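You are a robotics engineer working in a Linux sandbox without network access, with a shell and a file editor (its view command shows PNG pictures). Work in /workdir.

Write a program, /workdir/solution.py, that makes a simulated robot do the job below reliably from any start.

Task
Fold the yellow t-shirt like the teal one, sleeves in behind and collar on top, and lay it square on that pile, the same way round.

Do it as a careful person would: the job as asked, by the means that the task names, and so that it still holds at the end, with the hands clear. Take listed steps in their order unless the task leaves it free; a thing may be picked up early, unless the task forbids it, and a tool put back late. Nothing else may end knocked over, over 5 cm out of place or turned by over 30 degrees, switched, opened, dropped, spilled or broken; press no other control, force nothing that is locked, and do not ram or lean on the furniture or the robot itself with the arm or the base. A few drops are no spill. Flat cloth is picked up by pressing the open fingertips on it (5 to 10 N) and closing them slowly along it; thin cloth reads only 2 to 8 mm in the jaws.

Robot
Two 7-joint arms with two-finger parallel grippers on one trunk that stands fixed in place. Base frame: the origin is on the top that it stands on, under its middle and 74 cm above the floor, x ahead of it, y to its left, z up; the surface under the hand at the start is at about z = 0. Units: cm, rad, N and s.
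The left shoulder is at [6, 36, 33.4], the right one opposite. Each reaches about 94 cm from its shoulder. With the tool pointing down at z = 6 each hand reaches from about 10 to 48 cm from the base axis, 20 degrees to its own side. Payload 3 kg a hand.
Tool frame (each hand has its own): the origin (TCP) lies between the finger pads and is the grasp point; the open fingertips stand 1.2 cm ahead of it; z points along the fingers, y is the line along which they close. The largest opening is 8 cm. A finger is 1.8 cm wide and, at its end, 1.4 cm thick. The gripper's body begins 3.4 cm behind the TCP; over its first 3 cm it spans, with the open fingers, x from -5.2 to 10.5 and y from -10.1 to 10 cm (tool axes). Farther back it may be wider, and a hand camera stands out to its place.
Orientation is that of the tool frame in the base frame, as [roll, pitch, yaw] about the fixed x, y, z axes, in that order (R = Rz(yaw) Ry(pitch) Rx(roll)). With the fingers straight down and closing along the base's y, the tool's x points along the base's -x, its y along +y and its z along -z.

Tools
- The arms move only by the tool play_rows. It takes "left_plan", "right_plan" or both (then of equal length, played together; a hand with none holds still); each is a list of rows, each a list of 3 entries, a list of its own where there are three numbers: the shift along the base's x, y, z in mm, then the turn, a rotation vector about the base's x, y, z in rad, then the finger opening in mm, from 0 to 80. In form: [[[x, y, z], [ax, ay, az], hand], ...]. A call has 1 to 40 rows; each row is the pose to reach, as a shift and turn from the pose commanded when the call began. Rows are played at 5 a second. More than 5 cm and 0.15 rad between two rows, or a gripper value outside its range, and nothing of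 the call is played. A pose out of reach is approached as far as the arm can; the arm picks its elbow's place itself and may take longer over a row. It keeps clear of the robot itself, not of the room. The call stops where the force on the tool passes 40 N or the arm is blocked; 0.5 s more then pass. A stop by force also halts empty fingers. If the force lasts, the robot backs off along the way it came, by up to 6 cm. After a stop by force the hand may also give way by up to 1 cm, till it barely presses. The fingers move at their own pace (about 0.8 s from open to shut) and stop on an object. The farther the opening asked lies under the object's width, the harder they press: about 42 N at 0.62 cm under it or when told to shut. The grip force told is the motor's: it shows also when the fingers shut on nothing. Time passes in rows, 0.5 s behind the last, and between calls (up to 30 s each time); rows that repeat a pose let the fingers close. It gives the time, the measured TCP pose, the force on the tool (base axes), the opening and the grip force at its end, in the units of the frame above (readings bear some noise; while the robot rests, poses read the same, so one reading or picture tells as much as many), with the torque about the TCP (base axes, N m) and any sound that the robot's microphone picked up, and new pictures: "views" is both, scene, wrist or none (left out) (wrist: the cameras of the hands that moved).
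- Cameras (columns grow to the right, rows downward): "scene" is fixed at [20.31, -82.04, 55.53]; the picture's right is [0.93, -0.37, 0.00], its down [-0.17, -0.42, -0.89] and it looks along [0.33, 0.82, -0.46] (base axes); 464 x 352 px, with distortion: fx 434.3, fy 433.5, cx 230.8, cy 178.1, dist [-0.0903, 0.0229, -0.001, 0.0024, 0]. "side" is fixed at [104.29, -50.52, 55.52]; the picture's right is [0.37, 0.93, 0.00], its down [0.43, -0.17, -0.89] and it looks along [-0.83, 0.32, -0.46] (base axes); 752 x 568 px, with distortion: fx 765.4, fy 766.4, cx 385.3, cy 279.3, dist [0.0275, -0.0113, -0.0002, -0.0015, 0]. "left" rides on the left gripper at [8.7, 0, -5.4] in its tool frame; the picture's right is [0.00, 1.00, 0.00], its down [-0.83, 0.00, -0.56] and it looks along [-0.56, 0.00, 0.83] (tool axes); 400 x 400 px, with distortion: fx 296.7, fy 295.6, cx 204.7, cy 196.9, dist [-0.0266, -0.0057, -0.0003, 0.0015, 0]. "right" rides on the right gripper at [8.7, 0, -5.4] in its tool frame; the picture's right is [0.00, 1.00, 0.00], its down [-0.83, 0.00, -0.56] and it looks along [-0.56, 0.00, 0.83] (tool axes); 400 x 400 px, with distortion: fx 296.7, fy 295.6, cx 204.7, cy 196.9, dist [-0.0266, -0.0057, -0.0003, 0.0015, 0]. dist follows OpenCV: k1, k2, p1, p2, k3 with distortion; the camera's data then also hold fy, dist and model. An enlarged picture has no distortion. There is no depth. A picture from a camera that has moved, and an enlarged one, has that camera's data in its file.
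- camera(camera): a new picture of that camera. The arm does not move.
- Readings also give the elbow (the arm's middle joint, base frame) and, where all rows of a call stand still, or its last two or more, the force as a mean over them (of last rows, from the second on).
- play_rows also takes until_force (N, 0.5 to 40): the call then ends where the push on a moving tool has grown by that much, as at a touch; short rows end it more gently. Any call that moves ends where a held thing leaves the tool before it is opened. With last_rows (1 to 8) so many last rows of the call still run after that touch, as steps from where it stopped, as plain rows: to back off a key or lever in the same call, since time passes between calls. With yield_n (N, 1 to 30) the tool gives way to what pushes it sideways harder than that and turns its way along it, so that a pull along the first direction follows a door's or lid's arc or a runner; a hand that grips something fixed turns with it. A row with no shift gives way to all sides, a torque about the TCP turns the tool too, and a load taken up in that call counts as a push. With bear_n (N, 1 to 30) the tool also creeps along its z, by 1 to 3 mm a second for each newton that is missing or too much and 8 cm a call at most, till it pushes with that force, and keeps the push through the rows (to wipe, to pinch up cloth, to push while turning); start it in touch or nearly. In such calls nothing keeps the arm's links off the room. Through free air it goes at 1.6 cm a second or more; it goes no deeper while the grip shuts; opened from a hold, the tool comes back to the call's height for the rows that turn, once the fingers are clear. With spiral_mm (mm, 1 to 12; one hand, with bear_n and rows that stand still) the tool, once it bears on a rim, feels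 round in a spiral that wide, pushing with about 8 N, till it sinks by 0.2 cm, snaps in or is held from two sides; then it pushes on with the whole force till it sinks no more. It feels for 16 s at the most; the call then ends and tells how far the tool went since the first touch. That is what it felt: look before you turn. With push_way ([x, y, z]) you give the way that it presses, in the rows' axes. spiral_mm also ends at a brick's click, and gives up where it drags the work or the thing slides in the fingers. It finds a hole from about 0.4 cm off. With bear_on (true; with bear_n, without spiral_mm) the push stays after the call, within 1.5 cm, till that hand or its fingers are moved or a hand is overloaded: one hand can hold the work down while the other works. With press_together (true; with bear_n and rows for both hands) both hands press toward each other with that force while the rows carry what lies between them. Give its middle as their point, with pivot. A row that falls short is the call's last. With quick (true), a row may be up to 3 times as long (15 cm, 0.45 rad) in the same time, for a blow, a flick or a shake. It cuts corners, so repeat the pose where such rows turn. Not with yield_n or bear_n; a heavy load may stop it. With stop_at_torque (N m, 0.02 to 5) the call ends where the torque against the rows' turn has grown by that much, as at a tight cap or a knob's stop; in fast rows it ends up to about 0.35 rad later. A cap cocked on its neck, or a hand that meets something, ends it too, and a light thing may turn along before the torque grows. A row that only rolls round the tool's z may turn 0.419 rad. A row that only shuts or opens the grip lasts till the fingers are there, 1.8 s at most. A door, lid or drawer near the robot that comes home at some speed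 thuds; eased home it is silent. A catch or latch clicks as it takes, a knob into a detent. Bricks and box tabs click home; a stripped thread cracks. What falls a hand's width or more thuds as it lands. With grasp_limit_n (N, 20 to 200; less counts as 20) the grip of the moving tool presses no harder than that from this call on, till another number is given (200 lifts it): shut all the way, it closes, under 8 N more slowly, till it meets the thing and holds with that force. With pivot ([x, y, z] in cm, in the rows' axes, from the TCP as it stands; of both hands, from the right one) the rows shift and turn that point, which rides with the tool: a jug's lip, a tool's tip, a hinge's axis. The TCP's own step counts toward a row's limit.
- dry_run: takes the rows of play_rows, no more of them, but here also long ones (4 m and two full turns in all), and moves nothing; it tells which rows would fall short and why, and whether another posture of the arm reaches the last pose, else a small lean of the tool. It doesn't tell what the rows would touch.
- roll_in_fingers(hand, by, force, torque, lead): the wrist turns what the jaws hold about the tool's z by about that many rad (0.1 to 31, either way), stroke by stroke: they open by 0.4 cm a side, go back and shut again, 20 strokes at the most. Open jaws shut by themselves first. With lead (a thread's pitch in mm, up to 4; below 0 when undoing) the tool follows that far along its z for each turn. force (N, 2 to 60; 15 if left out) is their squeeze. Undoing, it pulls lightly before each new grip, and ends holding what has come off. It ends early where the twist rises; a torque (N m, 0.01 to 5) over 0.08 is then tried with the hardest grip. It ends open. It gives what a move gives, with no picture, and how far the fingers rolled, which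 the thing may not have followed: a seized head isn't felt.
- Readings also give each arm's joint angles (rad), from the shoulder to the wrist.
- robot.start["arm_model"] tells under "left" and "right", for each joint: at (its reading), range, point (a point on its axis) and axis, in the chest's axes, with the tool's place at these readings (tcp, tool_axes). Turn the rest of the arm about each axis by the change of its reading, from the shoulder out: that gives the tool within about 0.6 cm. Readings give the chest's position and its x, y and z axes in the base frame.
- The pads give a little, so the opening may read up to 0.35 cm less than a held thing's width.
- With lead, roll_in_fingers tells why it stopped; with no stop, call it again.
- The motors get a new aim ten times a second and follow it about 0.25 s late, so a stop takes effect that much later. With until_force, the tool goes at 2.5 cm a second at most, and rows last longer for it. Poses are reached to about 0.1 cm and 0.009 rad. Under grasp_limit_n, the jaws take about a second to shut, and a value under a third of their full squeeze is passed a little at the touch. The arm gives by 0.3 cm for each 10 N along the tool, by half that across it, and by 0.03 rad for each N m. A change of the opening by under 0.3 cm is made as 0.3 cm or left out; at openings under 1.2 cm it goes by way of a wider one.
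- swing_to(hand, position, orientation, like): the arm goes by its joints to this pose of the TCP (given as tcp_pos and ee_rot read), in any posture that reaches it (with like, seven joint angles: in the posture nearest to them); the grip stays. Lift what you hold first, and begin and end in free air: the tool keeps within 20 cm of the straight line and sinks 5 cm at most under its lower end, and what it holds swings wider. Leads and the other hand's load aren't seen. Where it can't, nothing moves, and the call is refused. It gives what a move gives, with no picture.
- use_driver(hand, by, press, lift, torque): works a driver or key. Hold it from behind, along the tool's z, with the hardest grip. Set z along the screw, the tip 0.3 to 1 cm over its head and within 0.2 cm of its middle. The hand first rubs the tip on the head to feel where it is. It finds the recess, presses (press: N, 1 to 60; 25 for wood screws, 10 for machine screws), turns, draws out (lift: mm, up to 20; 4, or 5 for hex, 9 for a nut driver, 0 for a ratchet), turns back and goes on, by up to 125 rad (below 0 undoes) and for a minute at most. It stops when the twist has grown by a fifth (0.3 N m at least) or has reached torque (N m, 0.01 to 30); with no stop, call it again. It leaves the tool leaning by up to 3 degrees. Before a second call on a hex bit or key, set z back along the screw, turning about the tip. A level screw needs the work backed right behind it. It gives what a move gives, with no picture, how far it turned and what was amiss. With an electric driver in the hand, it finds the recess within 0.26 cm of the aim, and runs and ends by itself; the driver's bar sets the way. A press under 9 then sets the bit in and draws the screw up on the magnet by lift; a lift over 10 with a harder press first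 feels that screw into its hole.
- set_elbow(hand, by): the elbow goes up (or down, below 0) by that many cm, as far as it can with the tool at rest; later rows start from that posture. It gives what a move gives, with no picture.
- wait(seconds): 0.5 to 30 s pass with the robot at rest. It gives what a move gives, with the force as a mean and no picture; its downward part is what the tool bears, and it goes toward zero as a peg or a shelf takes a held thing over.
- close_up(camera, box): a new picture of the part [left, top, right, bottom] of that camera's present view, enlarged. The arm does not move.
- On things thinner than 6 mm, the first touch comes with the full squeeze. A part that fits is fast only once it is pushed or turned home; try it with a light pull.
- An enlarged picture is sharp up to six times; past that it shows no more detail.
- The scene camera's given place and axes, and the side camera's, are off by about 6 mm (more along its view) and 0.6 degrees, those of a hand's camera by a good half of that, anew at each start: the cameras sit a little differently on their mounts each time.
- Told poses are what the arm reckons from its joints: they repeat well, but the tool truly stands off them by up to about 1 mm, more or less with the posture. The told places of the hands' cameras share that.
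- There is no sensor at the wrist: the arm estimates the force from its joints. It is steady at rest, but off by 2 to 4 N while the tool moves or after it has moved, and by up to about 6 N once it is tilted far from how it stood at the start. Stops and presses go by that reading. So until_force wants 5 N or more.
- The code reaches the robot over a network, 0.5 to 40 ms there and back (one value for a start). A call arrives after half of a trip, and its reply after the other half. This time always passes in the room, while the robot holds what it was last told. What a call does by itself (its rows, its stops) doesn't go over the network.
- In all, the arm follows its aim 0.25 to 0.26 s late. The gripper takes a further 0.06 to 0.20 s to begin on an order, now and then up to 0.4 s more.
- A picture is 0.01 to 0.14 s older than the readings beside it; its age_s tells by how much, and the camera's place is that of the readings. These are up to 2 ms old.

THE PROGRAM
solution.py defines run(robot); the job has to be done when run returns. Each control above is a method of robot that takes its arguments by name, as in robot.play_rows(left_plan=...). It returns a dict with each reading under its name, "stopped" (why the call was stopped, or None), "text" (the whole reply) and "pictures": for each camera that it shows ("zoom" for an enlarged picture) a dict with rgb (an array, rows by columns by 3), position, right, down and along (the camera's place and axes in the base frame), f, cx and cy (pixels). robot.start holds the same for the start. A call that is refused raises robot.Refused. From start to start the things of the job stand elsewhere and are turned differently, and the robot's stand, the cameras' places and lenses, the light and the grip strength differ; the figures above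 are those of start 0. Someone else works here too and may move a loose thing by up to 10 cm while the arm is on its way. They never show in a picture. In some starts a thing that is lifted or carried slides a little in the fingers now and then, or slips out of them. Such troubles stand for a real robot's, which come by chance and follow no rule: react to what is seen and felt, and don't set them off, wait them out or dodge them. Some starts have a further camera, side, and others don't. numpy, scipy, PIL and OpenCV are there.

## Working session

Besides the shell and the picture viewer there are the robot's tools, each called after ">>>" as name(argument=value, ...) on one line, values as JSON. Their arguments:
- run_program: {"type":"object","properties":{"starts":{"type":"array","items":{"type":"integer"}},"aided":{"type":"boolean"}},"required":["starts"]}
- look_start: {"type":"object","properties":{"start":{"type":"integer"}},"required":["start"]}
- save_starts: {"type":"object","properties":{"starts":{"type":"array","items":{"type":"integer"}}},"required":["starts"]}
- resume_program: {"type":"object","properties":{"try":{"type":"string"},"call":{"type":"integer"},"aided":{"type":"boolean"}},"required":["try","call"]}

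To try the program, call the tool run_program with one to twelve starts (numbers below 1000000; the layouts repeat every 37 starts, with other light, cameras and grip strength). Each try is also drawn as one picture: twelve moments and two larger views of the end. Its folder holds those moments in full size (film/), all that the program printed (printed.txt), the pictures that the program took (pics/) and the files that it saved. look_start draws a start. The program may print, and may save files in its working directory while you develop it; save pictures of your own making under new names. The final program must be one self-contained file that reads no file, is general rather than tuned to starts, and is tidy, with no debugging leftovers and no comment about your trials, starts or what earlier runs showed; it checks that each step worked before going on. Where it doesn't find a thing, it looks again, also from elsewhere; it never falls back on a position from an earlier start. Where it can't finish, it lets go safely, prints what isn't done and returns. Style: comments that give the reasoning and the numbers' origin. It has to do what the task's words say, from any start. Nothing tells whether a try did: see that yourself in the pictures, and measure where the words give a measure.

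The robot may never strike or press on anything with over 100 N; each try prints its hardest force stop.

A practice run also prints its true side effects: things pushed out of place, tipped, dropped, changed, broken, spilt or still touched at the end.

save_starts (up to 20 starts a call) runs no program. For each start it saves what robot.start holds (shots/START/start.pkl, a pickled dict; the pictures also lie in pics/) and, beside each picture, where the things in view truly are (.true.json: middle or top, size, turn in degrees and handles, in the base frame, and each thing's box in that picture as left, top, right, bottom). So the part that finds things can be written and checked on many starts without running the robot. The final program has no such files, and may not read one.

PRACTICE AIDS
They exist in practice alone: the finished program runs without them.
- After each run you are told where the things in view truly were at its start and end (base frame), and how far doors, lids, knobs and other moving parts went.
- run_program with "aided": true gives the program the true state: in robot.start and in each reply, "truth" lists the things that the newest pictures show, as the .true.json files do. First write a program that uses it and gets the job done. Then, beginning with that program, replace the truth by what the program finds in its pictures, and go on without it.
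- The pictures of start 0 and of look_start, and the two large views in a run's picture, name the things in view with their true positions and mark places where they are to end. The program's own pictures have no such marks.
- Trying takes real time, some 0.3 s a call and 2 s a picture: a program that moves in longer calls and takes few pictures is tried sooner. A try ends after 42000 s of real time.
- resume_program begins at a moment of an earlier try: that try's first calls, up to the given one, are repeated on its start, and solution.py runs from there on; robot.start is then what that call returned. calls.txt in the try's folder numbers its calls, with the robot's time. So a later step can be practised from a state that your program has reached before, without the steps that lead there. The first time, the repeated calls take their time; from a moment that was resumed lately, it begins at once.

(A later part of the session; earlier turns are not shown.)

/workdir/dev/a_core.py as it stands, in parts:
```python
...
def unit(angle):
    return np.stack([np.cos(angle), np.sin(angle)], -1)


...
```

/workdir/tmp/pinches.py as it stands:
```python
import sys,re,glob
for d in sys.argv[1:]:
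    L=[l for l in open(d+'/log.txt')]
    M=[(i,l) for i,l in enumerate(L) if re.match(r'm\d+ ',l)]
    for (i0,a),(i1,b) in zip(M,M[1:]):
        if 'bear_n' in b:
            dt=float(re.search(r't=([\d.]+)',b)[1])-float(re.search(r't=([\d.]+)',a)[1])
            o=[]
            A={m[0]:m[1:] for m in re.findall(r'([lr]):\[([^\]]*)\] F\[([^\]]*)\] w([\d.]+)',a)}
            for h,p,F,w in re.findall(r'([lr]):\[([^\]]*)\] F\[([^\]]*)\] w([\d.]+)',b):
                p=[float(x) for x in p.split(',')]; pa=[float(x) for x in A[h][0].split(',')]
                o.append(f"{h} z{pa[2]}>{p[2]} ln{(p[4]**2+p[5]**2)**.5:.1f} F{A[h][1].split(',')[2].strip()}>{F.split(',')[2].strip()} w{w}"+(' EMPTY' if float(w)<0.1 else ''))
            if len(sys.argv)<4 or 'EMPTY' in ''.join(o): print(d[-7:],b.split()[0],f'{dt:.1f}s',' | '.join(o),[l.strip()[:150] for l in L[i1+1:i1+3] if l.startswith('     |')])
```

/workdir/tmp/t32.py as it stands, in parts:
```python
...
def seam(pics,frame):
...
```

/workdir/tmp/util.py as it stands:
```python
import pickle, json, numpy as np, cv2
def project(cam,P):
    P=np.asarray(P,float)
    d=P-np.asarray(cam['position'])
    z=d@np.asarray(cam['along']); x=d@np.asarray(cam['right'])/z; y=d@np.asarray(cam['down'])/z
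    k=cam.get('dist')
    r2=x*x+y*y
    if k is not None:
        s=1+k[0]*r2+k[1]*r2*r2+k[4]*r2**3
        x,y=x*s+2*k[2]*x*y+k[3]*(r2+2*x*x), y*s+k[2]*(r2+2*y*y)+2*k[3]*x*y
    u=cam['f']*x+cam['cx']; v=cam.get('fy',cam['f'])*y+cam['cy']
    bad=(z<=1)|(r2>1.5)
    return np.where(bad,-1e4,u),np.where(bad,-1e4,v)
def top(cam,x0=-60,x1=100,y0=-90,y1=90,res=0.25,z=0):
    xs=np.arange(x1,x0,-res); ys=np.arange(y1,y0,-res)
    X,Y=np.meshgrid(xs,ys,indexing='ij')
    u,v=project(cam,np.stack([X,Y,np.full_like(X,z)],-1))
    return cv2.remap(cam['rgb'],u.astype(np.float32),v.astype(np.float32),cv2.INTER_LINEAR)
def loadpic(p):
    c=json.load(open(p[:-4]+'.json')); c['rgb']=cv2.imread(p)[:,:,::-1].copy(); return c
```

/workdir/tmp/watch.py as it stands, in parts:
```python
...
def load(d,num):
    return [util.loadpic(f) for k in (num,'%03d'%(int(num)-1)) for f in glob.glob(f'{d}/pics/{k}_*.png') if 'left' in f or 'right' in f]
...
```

```bash
cd /workdir && for s in 3 4 9 12 15 30 8; do echo == $s; grep -E "^(SIDE|  side|half-laid|strip collar|packet flaw|placed|stretch)" runs/016_start$s/log.txt | cut -c1-330; done; python tmp/pinches.py runs/016_start3 runs/016_start9 runs/016_start8 | head -50
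```

```text
== 3
stretch lacking -0.06
  side -1 clean False folded False chord 37.62 seen [9.45, -3.47] [11.33, -41.05]
SIDE berth [32.0, -14.0] 290 1 drag 14 rough 1 flap on top True
stretch lacking 0.0
half-laid flaw 0.34 worst 0.91 near [8.4, 8.3, 8.4, 8.4, 8.6, 8.5, 8.6, 8.4, 8.2, 8.1, 8.1, 8.1] bottom [-43.8, -43.9, -43.7, -43.6, -43.6, -43.6, -43.5] far [16.7, 16.7, 16.7, 16.8, 16.7, 16.6, 16.5]
strip collar 0.08 [-0.4, -0.17] -0.01 edges [[9.1, 9.2, 9.3, 9.5, 9.7, 9.7, 9.7, 9.5, 9.3, 9.2, 9.1, 8.9], [9.2, 9.5, 9.5, 9.4, 9.3, 9.4, 9.3, 9.4, 9.3, 9.4, 9.4, 9.1]] bottom [-43.64, -43.78]
packet flaw 0.62 size [19.95, 21.4] min [-9.67, -10.92] widths [19.8, 19.9, 19.6, 19.4, 18.9, 18.7]
placed [-9.94, -10.19] [11.14, 12.28] fit [(0.68, [0.6, 1.6], -0.07), (0.69, [0.7, 1.0], 3.02)]
== 4
stretch lacking 0.01
  side -1 clean True folded False chord 37.43 seen [9.45, -3.5] [11.57, -40.87]
SIDE berth [34.0, -12.0] 300 1 drag 14 rough 0 flap on top True
half-laid flaw 0.29 worst 1.69 near [6.9, 7.1, 7.5, 7.7, 7.6, 7.5, 7.6, 7.5, 7.4, 7.2, 7.2, 6.9] bottom [-43.3, -43.4, -43.5, -43.3, -43.3, -43.3, -43.4] far [16.5, 16.5, 16.4, 16.4, 16.5, 16.5, 16.4]
  side -1 clean True folded False chord 38.74 seen [9.45, -3.63] [14.25, -42.08]
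SIDE berth [34.0, -18.0] 320 1 drag 14 rough 0 flap on top True
  side -1 clean True folded False chord 38.71 seen [9.45, -3.47] [14.96, -41.78]
SIDE berth [34.0, -18.0] 320 1 drag 14 rough 0 flap on top True
half-laid flaw 0.24 worst 2.07 near [6.6, 6.5, 6.7, 6.8, 6.8, 6.9, 6.7, 6.7, 6.6, 6.6, 6.3, 6.5] bottom [-43.6, -43.7, -43.4, -43.4, -43.1, -43.1, -43.0] far [16.6, 16.5, 16.5, 16.6, 16.4, 16.5, 16.2]
  side -1 clean True folded False chord 38.51 seen [9.45, -3.63] [15.77, -41.62]
SIDE berth [34.0, -18.0] 320 1 drag 14 rough 0 flap on top True
  side -1 clean True folded False chord 38.37 seen [9.45, -3.75] [16.72, -41.42]
SIDE berth [34.0, -18.0] 320 1 drag 14 rough 0 flap on top True
half-laid flaw 0.59 worst 1.64 near [9.3, 9.2, 9.3, 9.0, 8.9, 8.6, 8.4, 8.3, 8.0, 7.5, 7.1, 7.0] bottom [-43.7, -43.3, -43.1, -42.8, -42.7, -42.5, -42.2] far [16.2, 16.3, 16.2, 16.3, 16.0, 16.0, 17.1]
strip collar 0.17 [0.98, 0.31] -0.04 edges [[8.8, 9.0, 9.3, 9.2, 9.2, 9.3, 9.2, 9.1, 8.9, 8.7, 8.4, 8.3], [8.9, 9.2, 9.1, 9.1, 9.2, 9.1, 8.9, 9.0, 8.7, 8.9, 8.8, 8.2]] bottom [-43.19, -41.47]
packet flaw 0.63 size [20.46, 20.94] min [-12.02, -10.31] widths [20.2, 20.4, 20.1, 19.5, 19.5, 17.4]
placed [-9.42, -10.88] [11.1, 14.02] fit [(0.76, [0.7, 1.1], -3.05), (0.79, [0.4, 1.3], 0.04)]
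== 9
stretch lacking -0.03
  side -1 clean True folded False chord 32.99 seen [9.45, -3.62] [7.36, -36.54]
SIDE berth [34.0, -20.0] 320 1 drag 14 rough 0 flap on top True
half-laid flaw 0.35 worst 0.77 near [8.5, 8.8, 8.7, 8.7, 8.6, 8.6, 8.5, 8.5, 8.6, 8.7, 9.0, 9.2] bottom [-44.0, -44.1, -43.0, -42.9, -43.0, -42.9, -42.9] far [15.9, 16.0, 16.0, 16.1, 15.9, 16.0, 16.0]
strip collar 0.11 [-0.17, -0.15] 0.0 edges [[8.7, 8.8, 8.8, 8.8, 8.8, 8.8, 8.7, 8.8, 8.6, 8.8, 9.1, 9.1], [8.4, 8.8, 8.8, 9.0, 8.9, 8.9, 8.8, 8.8, 8.8, 8.7, 8.7, 8.6]] bottom [-42.94, -42.55]
packet flaw 0.87 size [18.98, 41.78] min [-9.6, -20.24] widths [17.1, 17.4, 17.5, 17.1, 17.1, 17.1]
stretch lacking 0.09
stretch lacking -0.01
stretch lacking 0.03
== 12
stretch lacking -0.03
  side -1 clean False folded False chord 36.32 seen [9.45, -3.51] [12.3, -39.72]
SIDE berth [34.0, -20.0] 310 1 drag 14 rough 1 flap on top True
stretch lacking 0.04
half-laid flaw 0.43 worst 3.47 near [5.1, 5.6, 6.1, 5.9, 6.5, 6.8, 6.9, 7.1, 7.2, 7.5, 7.8, 8.1] bottom [-36.1, -43.2, -43.1, -43.1, -43.2, -43.2, -43.3] far [16.1, 16.1, 16.2, 16.2, 16.3, 16.2, 16.2]
  side -1 clean True folded False chord 38.41 seen [9.45, -3.66] [6.97, -41.99]
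SIDE berth [34.0, -20.0] 310 1 drag 14 rough 0 flap on top True
half-laid flaw 0.16 worst 1.77 near [6.8, 7.2, 7.4, 7.6, 7.6, 7.8, 7.8, 7.9, 7.9, 7.9, 8.1, 8.2] bottom [-43.2, -43.0, -43.0, -43.1, -43.1, -43.1, -43.0] far [16.4, 16.5, 16.5, 16.7, 16.5, 16.4, 16.2]
  side -1 clean True folded False chord 38.4 seen [9.45, -3.34] [9.74, -41.74]
SIDE berth [34.0, -20.0] 310 1 drag 14 rough 0 flap on top True
half-laid flaw 0.3 worst 1.31 near [7.6, 7.5, 7.5, 7.5, 7.6, 7.5, 7.6, 7.6, 7.5, 7.6, 7.7, 7.6] bottom [-43.5, -43.5, -43.2, -43.0, -43.0, -42.9, -43.0] far [16.4, 16.1, 16.1, 16.1, 16.1, 16.2, 16.0]
strip collar 0.2 [0.25, -0.0] 0.02 edges [[8.5, 8.4, 8.4, 8.7, 8.7, 8.8, 8.8, 8.9, 8.7, 8.8, 8.9, 8.8], [8.0, 8.6, 8.9, 7.9, 8.7, 8.9, 8.8, 8.7, 8.7, 8.8, 8.9, 8.4]] bottom [-42.08, -41.92]
strip collar 0.21 [0.28, -0.22] 0.01 edges [[8.5, 8.4, 8.5, 8.6, 8.8, 8.9, 8.8, 8.9, 8.8, 8.8, 8.9, 8.8], [8.1, 8.6, 9.0, 8.0, 8.8, 8.9, 8.7, 8.7, 8.7, 9.0, 8.9, 8.6]] bottom [-42.28, -41.92]
strip collar 0.18 [0.31, 0.11] 0.01 edges [[8.5, 8.4, 8.4, 8.6, 8.8, 8.9, 8.8, 8.9, 8.8, 8.8, 8.9, 8.8], [8.0, 8.5, 8.9, 7.9, 8.8, 8.9, 8.8, 8.7, 8.8, 8.8, 9.1, 8.4]] bottom [-42.08, -41.9]
strip collar 0.18 [0.27, 0.29] 0.01 edges [[8.6, 8.5, 8.5, 8.6, 8.7, 8.8, 8.8, 8.9, 8.8, 8.9, 8.8, 8.9], [8.1, 8.7, 8.9, 7.9, 8.7, 8.9, 8.7, 8.8, 8.8, 8.9, 8.9, 8.3]] bottom [-42.44, -42.11]
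== 15
stretch lacking 0.04
  side -1 clean False folded False chord 38.56 seen [9.45, -3.03] [11.54, -41.53]
SIDE berth [34.0, -20.0] 300 1 drag 14 rough 1 flap on top True
stretch lacking 0.17
half-laid flaw 0.22 worst 1.3 near [8.6, 8.8, 8.9, 9.3, 9.3, 9.6, 9.7, 9.4, 8.7, 8.2, 7.7, 7.5] bottom [-43.4, -43.3, -43.1, -43.1, -43.0, -43.0, -42.9] far [16.3, 16.3, 16.4, 16.3, 16.5, 16.4, 16.2]
  side -1 clean True folded False chord 38.31 seen [9.45, -3.62] [14.79, -41.55]
SIDE berth [34.0, -20.0] 300 1 drag 14 rough 0 flap on top True
  side -1 clean True folded False chord 37.68 seen [9.45, -3.29] [18.7, -39.82]
SIDE berth [34.0, -20.0] 300 1 drag 14 rough 0 flap on top True
half-laid flaw 0.52 worst 1.2 near [9.1, 9.2, 9.4, 9.4, 9.2, 9.3, 9.5, 9.7, 9.1, 8.6, 8.0, 7.7] bottom [-43.3, -43.2, -43.1, -42.8, -42.6, -42.3, -42.2] far [16.4, 16.5, 16.4, 16.2, 16.0, 15.8, 15.4]
strip collar 0.19 [-0.63, 0.34] -0.0 edges [[9.2, 9.5, 9.8, 9.8, 9.9, 9.7, 9.8, 10.1, 9.4, 8.9, 8.4, 7.8], [9.3, 9.7, 9.9, 10.3, 10.0, 9.3, 8.9, 8.8, 9.1, 9.3, 9.4, 9.5]] bottom [-42.78, -42.79]
strip collar 0.21 [-0.34, 0.66] -0.03 edges [[9.0, 9.6, 9.7, 9.9, 9.8, 10.2, 10.2, 9.9, 9.4, 8.9, 8.3, 8.1], [9.1, 9.6, 9.9, 10.3, 10.4, 9.7, 9.1, 9.1, 9.2, 9.2, 9.2, 9.5]] bottom [-41.54, -42.14]
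packet flaw 0.54 size [21.5, 22.1] min [-9.1, -11.04] widths [21.2, 21.4, 20.6, 19.6, 18.8, 18.0]
placed [-9.98, -11.42] [9.73, 12.62] fit [(0.64, [0.3, -0.4], 3.06), (0.64, [0.3, 0.2], -0.01)]
== 30
stretch lacking -0.01
  side -1 clean False folded False chord 37.49 seen [9.45, -3.74] [12.15, -41.13]
SIDE berth [34.0, -22.0] 310 1 drag 14 rough 1 flap on top True
stretch lacking 0.05
half-laid flaw 0.32 worst 2.17 near [6.2, 6.4, 6.5, 6.7, 6.9, 7.0, 7.1, 7.1, 7.1, 7.3, 7.6, 7.7] bottom [-43.2, -43.1, -43.6, -43.2, -43.1, -43.1, -43.0] far [16.0, 16.1, 16.3, 16.2, 16.2, 16.3, 16.2]
  side -1 clean True folded False chord 37.98 seen [9.45, -3.9] [7.68, -41.84]
SIDE berth [34.0, -22.0] 310 1 drag 14 rough 0 flap on top True
half-laid flaw 0.19 worst 1.78 near [6.8, 6.9, 6.8, 6.9, 6.8, 6.8, 6.9, 6.8, 7.1, 7.2, 7.5, 7.8] bottom [-43.4, -43.3, -43.3, -43.4, -43.3, -43.3, -43.4] far [16.5, 16.4, 16.5, 16.5, 16.6, 16.3, 16.3]
  side -1 clean True folded False chord 38.62 seen [9.45, -3.41] [8.61, -42.01]
SIDE berth [34.0, -22.0] 310 1 drag 14 rough 0 flap on top True
half-laid flaw 0.2 worst 1.56 near [7.2, 7.1, 7.1, 7.2, 7.4, 7.4, 7.3, 7.3, 7.2, 7.3, 7.3, 7.2] bottom [-43.5, -43.6, -43.4, -43.2, -43.2, -43.1, -43.2] far [16.5, 16.4, 16.5, 16.5, 16.4, 16.4, 16.2]
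  side -1 clean True folded False chord 38.33 seen [9.45, -3.71] [9.11, -42.04]
SIDE berth [34.0, -22.0] 310 1 drag 14 rough 0 flap on top True
half-laid flaw 0.18 worst 1.38 near [7.4, 7.5, 7.4, 7.5, 7.5, 7.4, 7.5, 7.6, 7.5, 7.5, 7.6, 7.8] bottom [-42.8, -43.1, -42.9, -43.1, -43.1, -43.0, -43.1] far [16.4, 16.5, 16.6, 16.5, 16.7, 16.4, 16.0]
strip collar 0.12 [0.15, 0.01] 0.06 edges [[8.7, 8.8, 8.7, 8.6, 8.7, 8.7, 8.6, 8.7, 8.7, 8.7, 8.6, 8.8], [8.6, 8.7, 8.6, 8.6, 8.7, 8.7, 8.7, 8.6, 8.6, 8.7, 8.5, 8.6]] bottom [-42.37, -43.08]
strip collar 0.12 [0.13, -0.05] 0.07 edges [[8.7, 8.6, 8.7, 8.6, 8.6, 8.7, 8.6, 8.7, 8.7, 8.6, 8.6, 8.8], [8.5, 8.8, 8.7, 8.7, 8.7, 8.8, 8.6, 8.6, 8.5, 8.7, 8.6, 8.6]] bottom [-42.37, -43.08]
strip collar 0.15 [0.22, -0.1] 0.06 edges [[8.6, 8.6, 8.7, 8.5, 8.6, 8.7, 8.6, 8.6, 8.7, 8.6, 8.6, 8.8], [8.5, 8.7, 8.8, 8.7, 8.7, 8.7, 8.7, 8.6, 8.6, 8.7, 8.6, 8.6]] bottom [-42.52, -43.08]
strip collar 0.12 [0.1, -0.1] 0.07 edges [[8.6, 8.7, 8.5, 8.6, 8.6, 8.7, 8.7, 8.7, 8.8, 8.7, 8.7, 8.8], [8.5, 8.6, 8.8, 8.7, 8.6, 8.8, 8.6, 8.5, 8.6, 8.8, 8.6, 8.6]] bottom [-42.38, -43.07]
== 8
stretch lacking 0.01
  side 1 clean False folded False chord 36.77 seen [9.45, -3.6] [14.7, -39.99]
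SIDE berth [22.0, 4.0] 120 -1 drag 14 rough 1 flap on top True
stretch lacking -0.02
stretch lacking 5.79
stretch lacking 0.0
  side 1 clean False folded False chord 38.01 seen [9.45, -2.92] [11.09, -40.89]
SIDE berth [22.0, 4.0] 120 -1 drag 14 rough 1 flap on top True
stretch lacking -0.07
  side 1 clean True folded False chord 38.34 seen [9.45, -4.44] [12.18, -42.68]
SIDE berth [22.0, 4.0] 120 -1 drag 14 rough 0 flap on top True
half-laid flaw 0.33 worst 0.74 near [9.3, 9.5, 9.4, 9.3, 9.2, 9.1, 8.9, 8.8, 8.7, 8.6, 8.6, 8.7] bottom [-43.6, -43.5, -43.2, -43.3, -43.3, -43.2, -43.1] far [16.5, 16.3, 16.7, 16.8, 16.6, 16.5, 16.0]
half-laid flaw 0.38 worst 0.85 near [9.1, 9.1, 9.0, 8.9, 8.8, 8.7, 8.7, 8.5, 8.4, 8.4, 8.3, 8.2] bottom [-43.5, -43.4, -43.3, -43.3, -43.3, -43.3, -43.2] far [16.3, 16.8, 16.9, 16.9, 16.7, 16.1, 16.2]
strip collar 0.22 [0.22, 0.31] -0.01 edges [[9.9, 9.7, 9.4, 9.5, 9.3, 9.1, 8.8, 8.9, 8.9, 8.9, 8.8, 8.8], [9.7, 9.7, 9.5, 9.5, 9.4, 9.3, 9.1, 9.0, 8.9, 8.8, 8.6, 8.7]] bottom [-42.94, -42.59]
packet flaw 0.64 size [20.46, 20.93] min [-9.68, -10.61] widths [19.2, 19.9, 19.5, 18.8, 17.9, 18.7]
placed [-9.69, -10.95] [10.69, 12.6] fit [(0.51, [0.6, 0.9], -0.1), (0.58, [0.7, 0.3], 3.0)]
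_start8 m95 6.2s l z1.7>1.5 ln0.0 F0.4>6.5 w0.0 EMPTY | r z1.7>1.5 ln0.0 F0.3>7.1 w0.27 []
```

```bash
cd /workdir && HALF=30 python tmp/watch.py 'LOOK' 8 240 runs/016_start3 runs/016_start4 runs/016_start9 runs/016_start12 runs/016_start15 runs/016_start30
```

```text
(no output)
```

View /workdir/tmp/a.png

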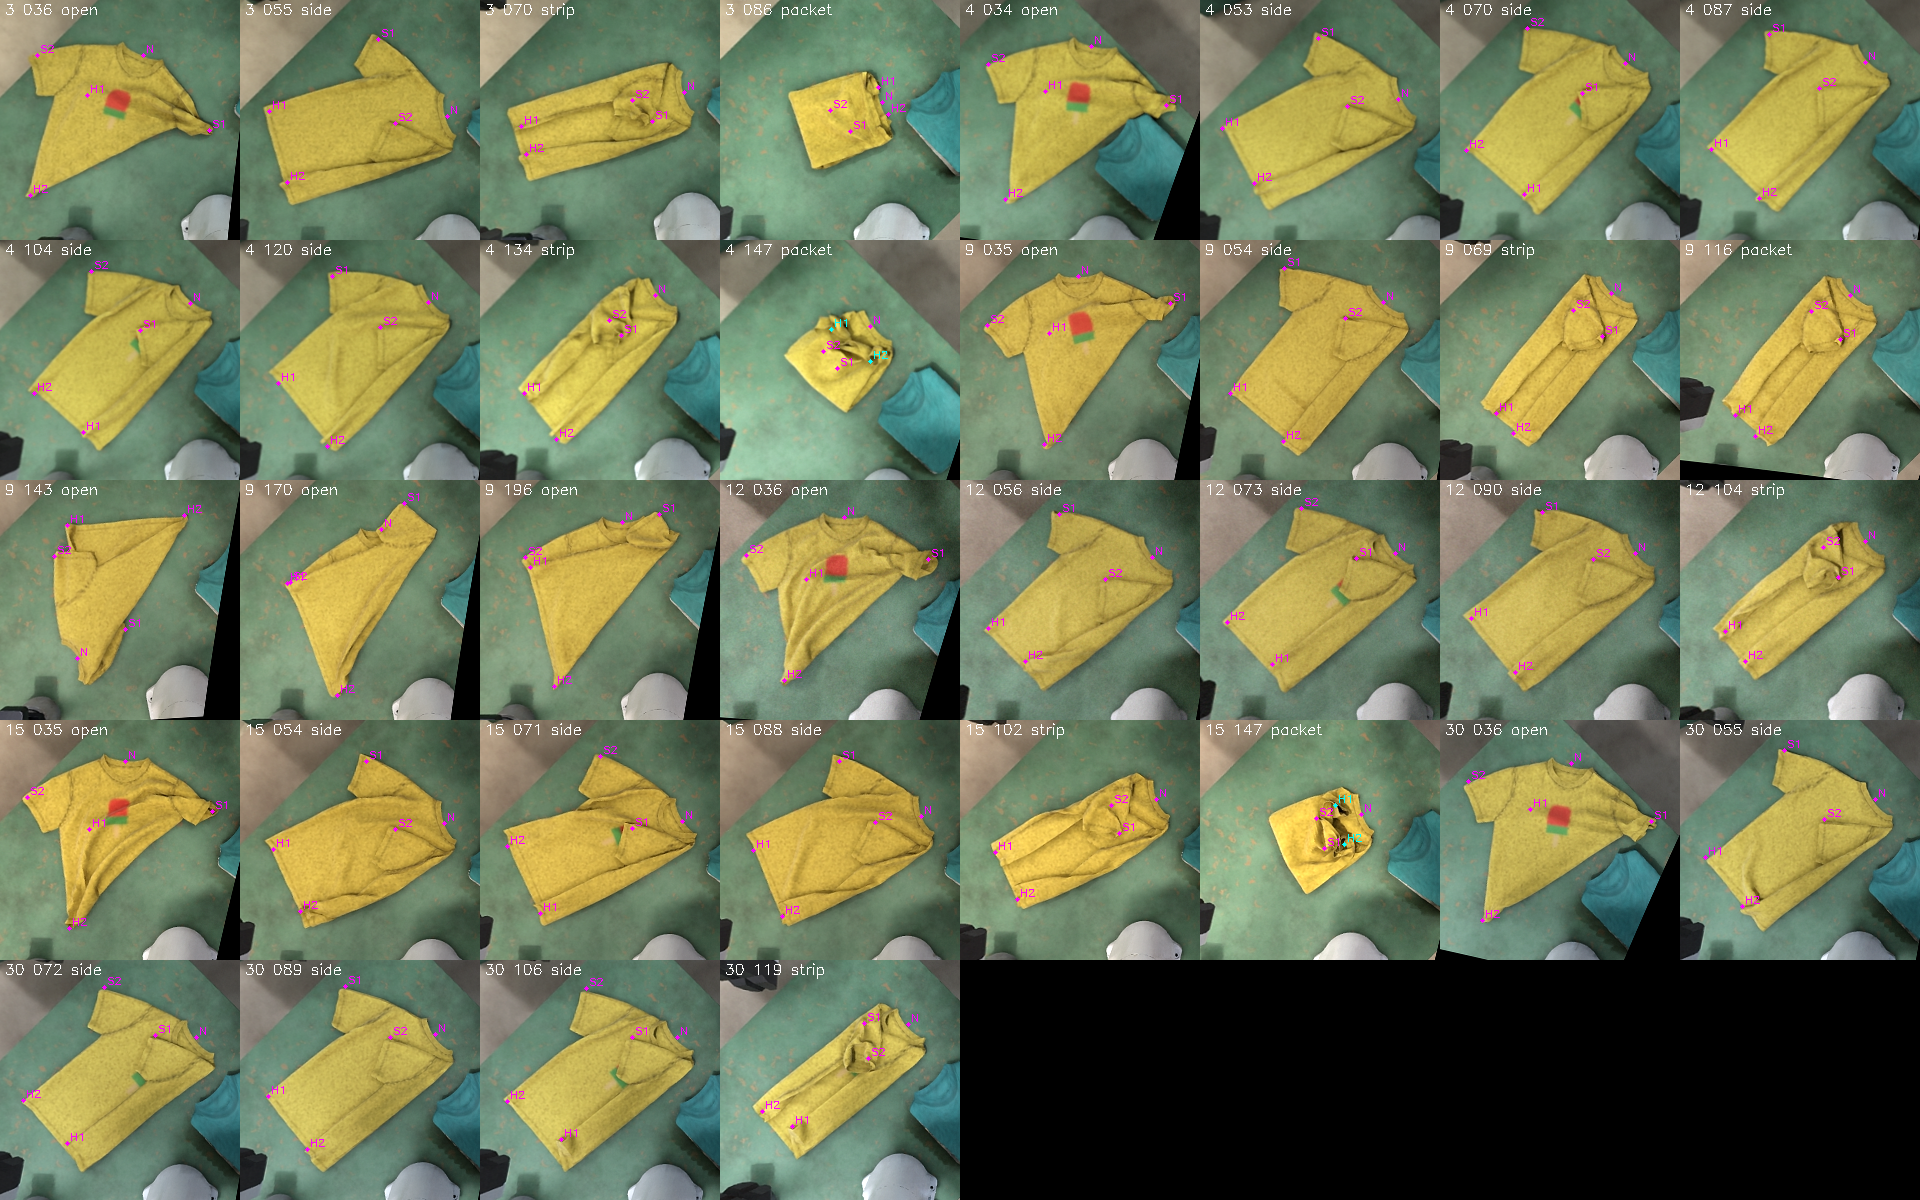

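```bash
cd /workdir && HALF=24 python tmp/watch.py 'LOOK (strip|packet)' 4 470 runs/016_start3 runs/016_start4 runs/016_start15 runs/016_start8 runs/016_start9 runs/016_start12 runs/016_start30; for s in 3 4 15 8; do awk '/^half-laid/{b=""} {b=b"\n"$0} /^packet flaw/{print b; exit}' runs/016_start$s/log.txt | grep -E "^m[0-9]+ .*rows=[0-9]" | cut -c1-230; echo; done
```

```text
m33 t=118.9 real=2181 rows=2 l:[39.0, 9.4, 10.5, -1.0, -0.0, 0.0] F[0.2, -0.2, 0.7] w2.77 e0 r:[56.5, -16.4, 10.5, 2.2, 0.0, 0.0] F[-0.9, -1.1, 0.8] w2.79 e0  
m34 t=120.4 real=2197 rows=5 l:[39.0, 9.4, 1.8, -1.0, 0.0, 0.0] F[-0.2, -0.1, 2.1] w2.77 e0 r:[56.6, -16.3, 1.8, 2.2, 0.0, 0.0] F[-1.7, -1.1, 2.1] w2.79 e0  
m35 t=122.5 real=2248 rows=4 l:[39.1, 9.3, 1.5, -1.0, -0.0, -0.0] F[-1.1, 0.5, 6.8] w0.23 e1 r:[56.6, -16.4, 1.5, 2.2, 0.0, -0.0] F[-1.9, -2.6, 8.0] w0.2 e0 {'bear_n': 7, 'push_way': [0, 0, -1]} 
m36 t=126.0 real=2359 rows=15 l:[30.1, 6.6, 2.8, -1.6, -0.0, 0.0] F[0.0, -0.5, 0.5] w0.23 e2 r:[30.8, -24.2, 3.2, 1.6, -0.3, -0.1] F[0.4, -2.0, 0.5] w0.19 e0  
m37 t=127.8 real=2408 rows=4 l:[30.2, 6.6, 14.8, -1.6, 0.0, 0.0] F[-0.2, 0.4, 0.2] w7.96 e1 r:[34.0, -22.8, 14.8, 1.6, -0.3, -0.1] F[-1.7, -1.1, -0.8] w8.0 e0  
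m42 t=141.5 real=2446 rows=3 l:[16.0, 3.0, 10.2, 0.3, 0.2, 0.1] F[-1.3, 0.8, 2.2] w3.42 e14 r:[35.4, 8.9, 10.2, 3.4, -0.2, -0.1] F[0.6, -0.1, -0.5] w3.35 e1  
m43 t=143.1 real=2461 rows=5 l:[18.3, 3.6, 2.2, 0.3, 0.2, 0.1] F[-0.1, -1.3, 2.8] w3.42 e11 r:[33.2, 8.2, 2.2, 3.4, -0.2, -0.1] F[-0.7, -1.1, 0.2] w3.35 e1  
m44 t=145.6 real=2534 rows=4 l:[18.2, 3.6, 1.8, 0.3, 0.2, 0.1] F[-0.9, 0.4, 6.0] w0.41 e11 r:[33.2, 8.3, 1.7, 3.4, -0.2, -0.1] F[-1.4, -1.6, 7.5] w0.43 e1 {'bear_n': 7, 'push_way': [0, 0, -1]} 
m45 t=149.7 real=2682 rows=18 l:[29.4, -32.6, 4.1, 0.3, -0.0, -0.0] F[-0.1, 1.0, 1.2] w0.41 e10 r:[44.5, -28.2, 3.9, 3.4, -0.5, -0.1] F[0.3, -0.6, 1.1] w0.42 e3  
m46 t=152.2 real=2733 rows=4 l:[29.5, -32.6, 16.1, 0.3, -0.0, -0.0] F[-1.2, -0.1, 1.5] w8.0 e8 r:[50.6, -27.0, 14.2, 3.4, -0.5, -0.1] F[-0.4, -0.5, 0.9] w7.99 e2  

m72 t=239.6 real=3901 rows=2 l:[31.4, 4.4, 10.5, -0.6, 0.0, -0.0] F[0.7, 0.2, -0.3] w2.76 e0 r:[54.8, -10.8, 10.6, 2.6, 0.0, 0.0] F[-0.6, 0.7, -1.6] w2.76 e0  
m73 t=241.2 real=3915 rows=5 l:[31.3, 4.3, 1.7, -0.6, -0.0, -0.0] F[0.7, 0.1, 0.6] w2.76 e1 r:[54.8, -10.6, 1.8, 2.6, -0.0, -0.0] F[0.2, 0.5, 1.7] w2.76 e0  
m74 t=247.3 real=4047 rows=4 l:[31.5, 4.2, 1.5, -0.6, 0.0, 0.0] F[-0.7, 0.4, 7.4] w0.24 e0 r:[54.9, -10.6, 1.4, 2.6, 0.0, 0.0] F[-1.0, 0.3, 6.8] w0.24 e0 {'bear_n': 7, 'push_way': [0, 0, -1]} 
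m75 t=250.3 real=4116 rows=12 l:[23.9, -2.4, 2.8, -1.0, -0.0, 0.0] F[-0.6, 0.2, 1.0] w0.24 e2 r:[39.2, -25.3, 3.1, 2.2, -0.0, 0.0] F[0.0, 2.4, 0.2] w0.24 e0  
m76 t=256.4 real=4266 rows=4 l:[23.9, -2.5, 14.8, -1.0, -0.0, -0.0] F[-0.7, -1.2, -1.1] w8.0 e0 r:[39.2, -25.3, 15.1, 2.2, -0.0, 0.0] F[-0.3, -1.3, -1.6] w7.96 e1  
m81 t=269.0 real=4303 rows=3 l:[27.7, 1.0, 10.2, -2.5, -0.2, -0.2] F[0.1, 0.9, 0.6] w3.36 e1 r:[17.5, -9.3, 10.1, 0.2, -0.3, -0.1] F[-0.1, -1.0, 1.0] w3.44 e3  
m82 t=271.1 real=4323 rows=5 l:[26.0, -0.4, 2.2, -2.5, -0.2, -0.2] F[0.7, 1.2, 1.3] w3.36 e4 r:[14.9, -9.9, 2.2, 0.2, -0.3, -0.1] F[0.3, 1.4, 1.0] w3.44 e2  
m83 t=277.2 real=4484 rows=4 l:[26.1, -0.4, 1.7, -2.5, -0.2, -0.2] F[-1.2, 1.0, 6.7] w0.36 e4 r:[15.0, -9.7, 2.0, 0.2, -0.3, -0.0] F[-0.7, 0.3, 7.6] w0.16 e2 {'bear_n': 7, 'push_way': [0, 0, -1]} 
m84 t=282.1 real=4620 rows=18 l:[50.0, -23.7, 4.0, -2.2, 0.2, -0.2] F[-0.6, 1.1, 1.6] w0.32 e1 r:[41.4, -35.9, 4.0, 0.4, 0.0, -0.0] F[-0.4, -0.5, 0.3] w0.16 e0  
m85 t=284.4 real=4682 rows=4 l:[47.9, -20.8, 15.4, -2.2, 0.2, -0.2] F[0.3, 0.9, -1.4] w8.0 e1 r:[41.3, -35.8, 16.0, 0.4, -0.0, -0.0] F[0.9, -0.5, -2.2] w8.0 e0  

m53 t=175.7 real=2808 rows=2 l:[38.4, 2.7, 10.5, -0.8, -0.0, -0.0] F[1.3, 1.0, -0.2] w2.8 e0 r:[57.1, -18.4, 10.6, 2.3, -0.0, 0.0] F[-1.3, -1.1, 0.5] w2.78 e0  
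m54 t=177.2 real=2831 rows=5 l:[38.4, 2.7, 1.8, -0.8, 0.0, 0.0] F[0.6, 1.5, -0.8] w2.8 e0 r:[57.1, -18.2, 1.7, 2.3, -0.0, 0.0] F[-1.8, -2.6, 2.9] w2.78 e0  
m55 t=183.4 real=2998 rows=4 l:[38.4, 2.6, 1.5, -0.8, 0.0, -0.0] F[0.5, -0.5, 7.3] w0.32 e0 r:[57.1, -18.3, 1.4, 2.3, 0.0, -0.0] F[-0.4, -1.3, 5.2] w0.22 e0 {'bear_n': 7, 'push_way': [0, 0, -1]} 
m56 t=186.7 real=3078 rows=14 l:[29.1, -1.7, 2.8, -1.3, -0.0, 0.0] F[0.7, 0.5, 1.2] w0.3 e2 r:[35.5, -28.9, 3.3, 1.8, -0.3, -0.1] F[-0.4, -1.0, 0.9] w0.22 e0  
m57 t=188.9 real=3119 rows=4 l:[29.1, -1.7, 14.8, -1.4, 0.0, 0.0] F[-0.4, 0.8, -0.9] w7.97 e0 r:[38.9, -28.1, 14.7, 1.8, -0.3, -0.1] F[-1.5, -1.2, 1.0] w8.0 e0  
m66 t=214.0 real=3197 rows=3 l:[18.3, -6.0, 10.5, 0.4, 0.0, 0.0] F[-0.1, 1.0, 0.2] w3.34 e0 r:[34.6, 0.4, 10.2, 3.1, -0.2, 0.0] F[-1.2, -0.6, 0.5] w3.39 e1  
m67 t=216.3 real=3218 rows=5 l:[18.3, -6.0, 2.0, 0.4, 0.0, 0.0] F[0.1, 1.3, 0.9] w3.36 e5 r:[32.3, 0.5, 2.2, 3.1, -0.2, 0.0] F[0.2, -1.5, 0.9] w3.39 e2  
m68 t=222.4 real=3404 rows=4 l:[18.3, -6.2, 1.7, 0.4, 0.0, -0.0] F[1.0, 1.0, 7.0] w0.64 e5 r:[32.4, 0.6, 1.6, 3.1, -0.2, 0.0] F[-1.3, -1.5, 6.7] w0.0 e2 {'bear_n': 7, 'push_way': [0, 0, -1]} 
m69 t=225.1 real=3473 rows=4 l:[18.3, -6.0, 13.4, 0.4, -0.0, -0.0] F[0.4, 0.9, -0.4] w7.98 e1 r:[35.3, 0.4, 13.1, 3.1, -0.3, 0.0] F[-0.7, -1.2, 0.3] w8.0 e1  
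m76 t=249.1 real=3532 rows=3 l:[17.0, -5.6, 10.2, -0.5, 0.2, -0.1] F[-0.6, 1.1, -1.1] w3.38 e1 r:[33.7, 0.7, 10.3, 3.6, -0.2, -0.1] F[-0.4, -3.3, 0.3] w3.39 e1  
m77 t=251.8 real=3551 rows=5 l:[19.1, -6.7, 2.2, -0.5, 0.2, -0.1] F[0.2, 1.1, -0.1] w3.38 e6 r:[31.8, -0.2, 2.1, 3.6, -0.2, -0.1] F[-0.6, -1.3, 0.8] w3.39 e1  
m78 t=258.0 real=3698 rows=4 l:[19.0, -6.8, 1.8, -0.5, 0.2, -0.1] F[0.4, 0.8, 6.7] w0.29 e6 r:[31.8, -0.2, 1.6, 3.6, -0.2, -0.1] F[-1.8, -3.6, 6.7] w0.26 e1 {'bear_n': 7, 'push_way': [0, 0, -1]} 
m79 t=262.1 real=3813 rows=17 l:[33.4, -36.4, 3.9, -0.6, 0.1, -0.3] F[0.6, 1.7, 0.3] w0.26 e1 r:[46.9, -31.3, 4.0, 3.5, -0.5, -0.1] F[-0.7, 1.2, -1.2] w0.26 e3  
m80 t=264.0 real=3858 rows=4 l:[32.3, -33.1, 15.4, -0.6, 0.1, -0.3] F[0.5, 0.4, -1.1] w8.0 e1 r:[53.2, -30.6, 14.2, 3.5, -0.6, -0.1] F[1.7, -1.4, -0.8] w8.0 e2  

m101 t=308.0 real=5251 rows=2 l:[34.6, 23.4, 10.6, -1.3, 0.0, 0.0] F[0.3, -0.4, 1.0] w2.82 e0 r:[44.4, -8.5, 10.2, 1.9, -0.1, 0.2] F[0.5, 0.6, 1.0] w2.75 e1  
m102 t=309.8 real=5265 rows=5 l:[34.6, 23.3, 1.7, -1.3, -0.0, 0.0] F[0.4, -0.8, 0.7] w2.82 e0 r:[43.7, -6.4, 1.9, 1.9, -0.1, 0.2] F[-0.5, -0.7, 0.0] w2.75 e0  
m103 t=315.9 real=5393 rows=4 l:[34.7, 23.4, 1.5, -1.3, 0.0, -0.0] F[-0.8, -0.6, 7.3] w0.24 e0 r:[43.8, -6.4, 1.7, 1.9, -0.1, 0.2] F[0.5, -0.4, 7.0] w0.27 e0 {'bear_n': 7, 'push_way': [0, 0, -1]} 
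m104 t=319.4 real=5473 rows=14 l:[14.4, 9.8, 3.4, -0.7, -0.1, 0.3] F[1.6, -0.9, -0.1] w0.24 e3 r:[37.0, -10.5, 2.8, 2.4, -0.0, 0.0] F[-0.8, 1.4, 0.0] w0.27 e2  
m105 t=321.1 real=5505 rows=4 l:[15.5, 6.4, 14.8, -0.7, -0.1, 0.3] F[0.4, -0.5, -1.5] w7.99 e3 r:[37.0, -10.6, 14.8, 2.4, -0.0, 0.0] F[1.1, 0.0, 0.3] w7.99 e0  
m112 t=338.1 real=5563 rows=3 l:[42.1, -7.5, 10.2, -2.6, -0.2, -0.1] F[1.5, -2.0, 0.8] w3.47 e16 r:[27.6, -15.0, 10.1, 1.1, -0.1, -0.3] F[-1.0, 1.8, 0.6] w3.4 e0  
m113 t=339.7 real=5578 rows=5 l:[40.2, -8.6, 2.2, -2.6, -0.2, -0.1] F[1.7, -2.0, -0.1] w3.47 e16 r:[26.3, -17.4, 2.2, 1.1, -0.1, -0.3] F[0.0, 1.7, -0.4] w3.4 e1  
m114 t=345.9 real=5710 rows=4 l:[40.2, -8.7, 1.7, -2.6, -0.2, -0.1] F[0.2, 0.9, 7.2] w0.27 e16 r:[26.4, -17.2, 1.8, 1.1, -0.1, -0.3] F[2.3, -1.3, 10.1] w0.51 e1 {'bear_n': 7, 'push_way': [0, 0, -1]} 
m115 t=353.6 real=5866 rows=20 l:[19.8, 21.4, 4.0, -2.5, -0.4, 0.4] F[1.5, 0.1, -0.3] w0.27 e35 r:[6.0, 12.7, 4.0, 1.1, -0.1, -0.3] F[1.9, 0.0, -0.4] w0.27 e21  
m116 t=356.6 real=5914 rows=4 l:[24.0, 16.7, 14.2, -2.5, -0.4, 0.4] F[2.3, 0.4, -0.3] w7.99 e43 r:[7.6, 15.8, 15.3, 1.1, -0.1, -0.3] F[0.7, 1.5, -0.5] w7.99 e19  
```

View /workdir/tmp/a.png

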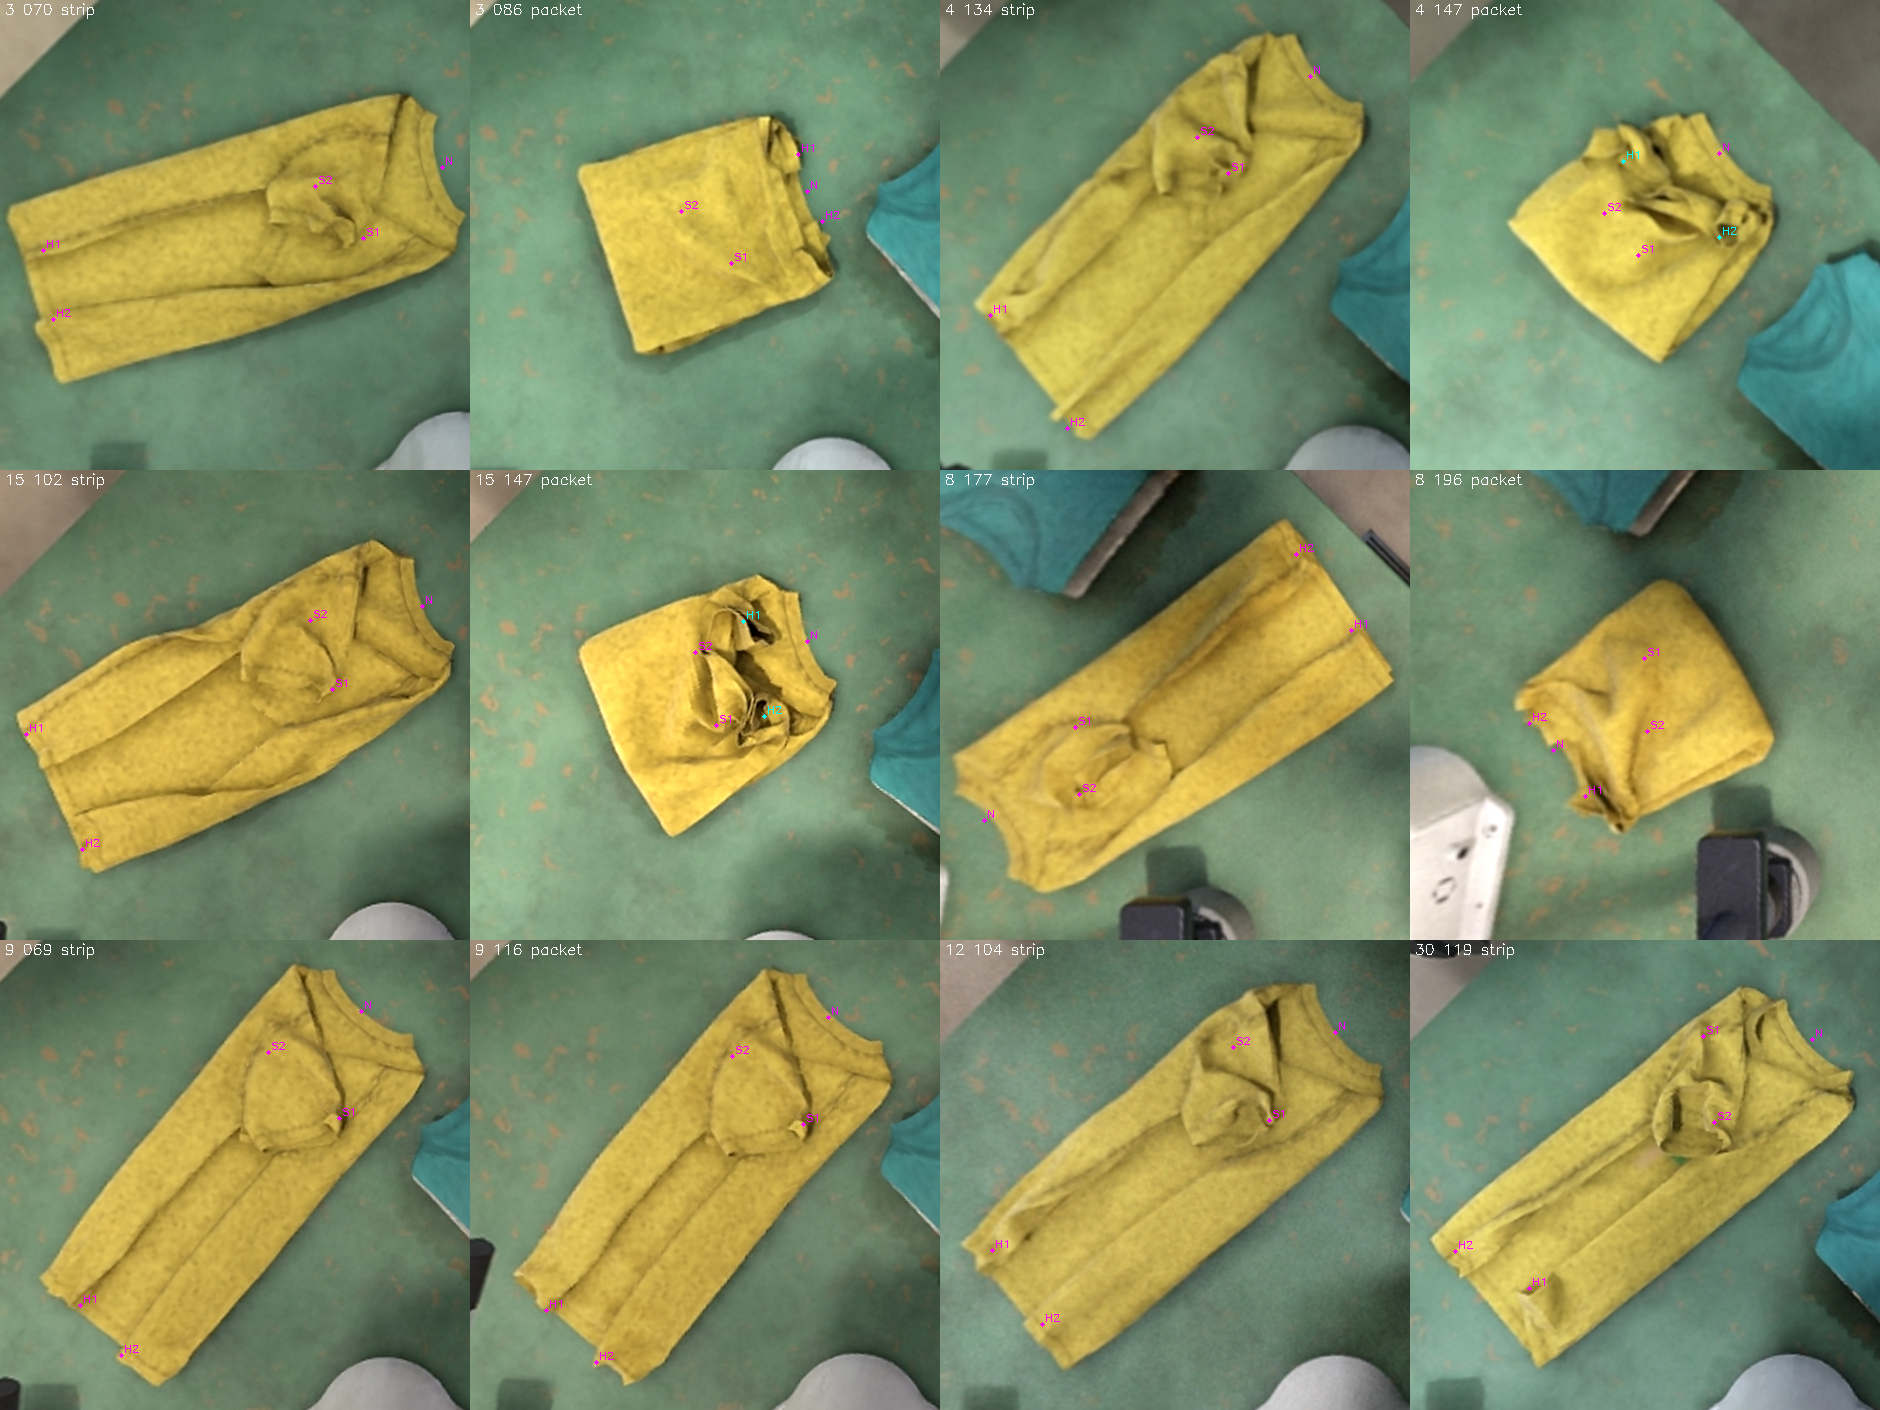

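```bash
cd /workdir
grep -B3 -A1 "half-laid" runs/016_start30/log.txt | grep -E "face|half" | cut -c1-100
python - <<'EOF'
import sys,pickle,numpy as np
sys.path.insert(0,'/workdir/dev')
from a_core import *
L=pickle.load(open('/workdir/tmp/layouts.pkl','rb'))
for n in sorted(L):
    l=L[n]; p=np.array(l['pile'][:2]); a=l['collar']; u=unit(a); v=unit(a+np.pi/2)
    c=np.array(l['heap']['corners'])[:,:2]-p
    if p[1]<0: print(n,'heap u',(c@u).min().round(),(c@u).max().round(),'v',(c@v).min().round(),(c@v).max().round(), end=' | ')
EOF
```

```text
  face 0 0
half-laid flaw 0.32 worst 2.17 near [6.2, 6.4, 6.5, 6.7, 6.9, 7.0, 7.1, 7.1, 7.1, 7.3, 7.6, 7.7] bot
  face 0 0
half-laid flaw 0.19 worst 1.78 near [6.8, 6.9, 6.8, 6.9, 6.8, 6.8, 6.9, 6.8, 7.1, 7.2, 7.5, 7.8] bot
  face 0 0
half-laid flaw 0.2 worst 1.56 near [7.2, 7.1, 7.1, 7.2, 7.4, 7.4, 7.3, 7.3, 7.2, 7.3, 7.3, 7.2] bott
  face 0 0
half-laid flaw 0.18 worst 1.38 near [7.4, 7.5, 7.4, 7.5, 7.5, 7.4, 7.5, 7.6, 7.5, 7.5, 7.6, 7.8] bot
0 heap u 23.0 40.0 v -7.0 13.0 | 3 heap u 18.0 40.0 v -4.0 17.0 | 4 heap u 19.0 41.0 v 1.0 22.0 | 7 heap u 19.0 36.0 v -11.0 9.0 | 9 heap u 16.0 40.0 v -1.0 19.0 | 11 heap u 19.0 39.0 v -8.0 13.0 | 12 heap u 22.0 41.0 v -10.0 10.0 | 14 heap u 26.0 41.0 v -2.0 18.0 | 15 heap u 19.0 38.0 v -10.0 11.0 | 17 heap u 21.0 42.0 v -6.0 15.0 | 18 heap u 24.0 39.0 v -1.0 19.0 | 19 heap u 25.0 40.0 v -6.0 15.0 | 20 heap u 25.0 41.0 v -13.0 7.0 | 22 heap u 16.0 40.0 v -13.0 8.0 | 24 heap u 23.0 41.0 v -2.0 18.0 | 25 heap u 15.0 37.0 v -9.0 12.0 | 26 heap u 20.0 42.0 v -3.0 18.0 | 27 heap u 22.0 43.0 v -9.0 12.0 | 28 heap u 25.0 39.0 v -7.0 13.0 | 29 heap u 16.0 37.0 v -16.0 5.0 | 30 heap u 15.0 39.0 v -5.0 15.0 | 31 heap u 20.0 37.0 v -5.0 16.0 | 32 heap u 20.0 40.0 v -7.0 14.0 | 33 heap u 19.0 40.0 v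 -11.0 10.0 | 35 heap u 21.0 39.0 v -6.0 14.0 | 36 heap u 16.0 38.0 v -4.0 17.0 | 
```

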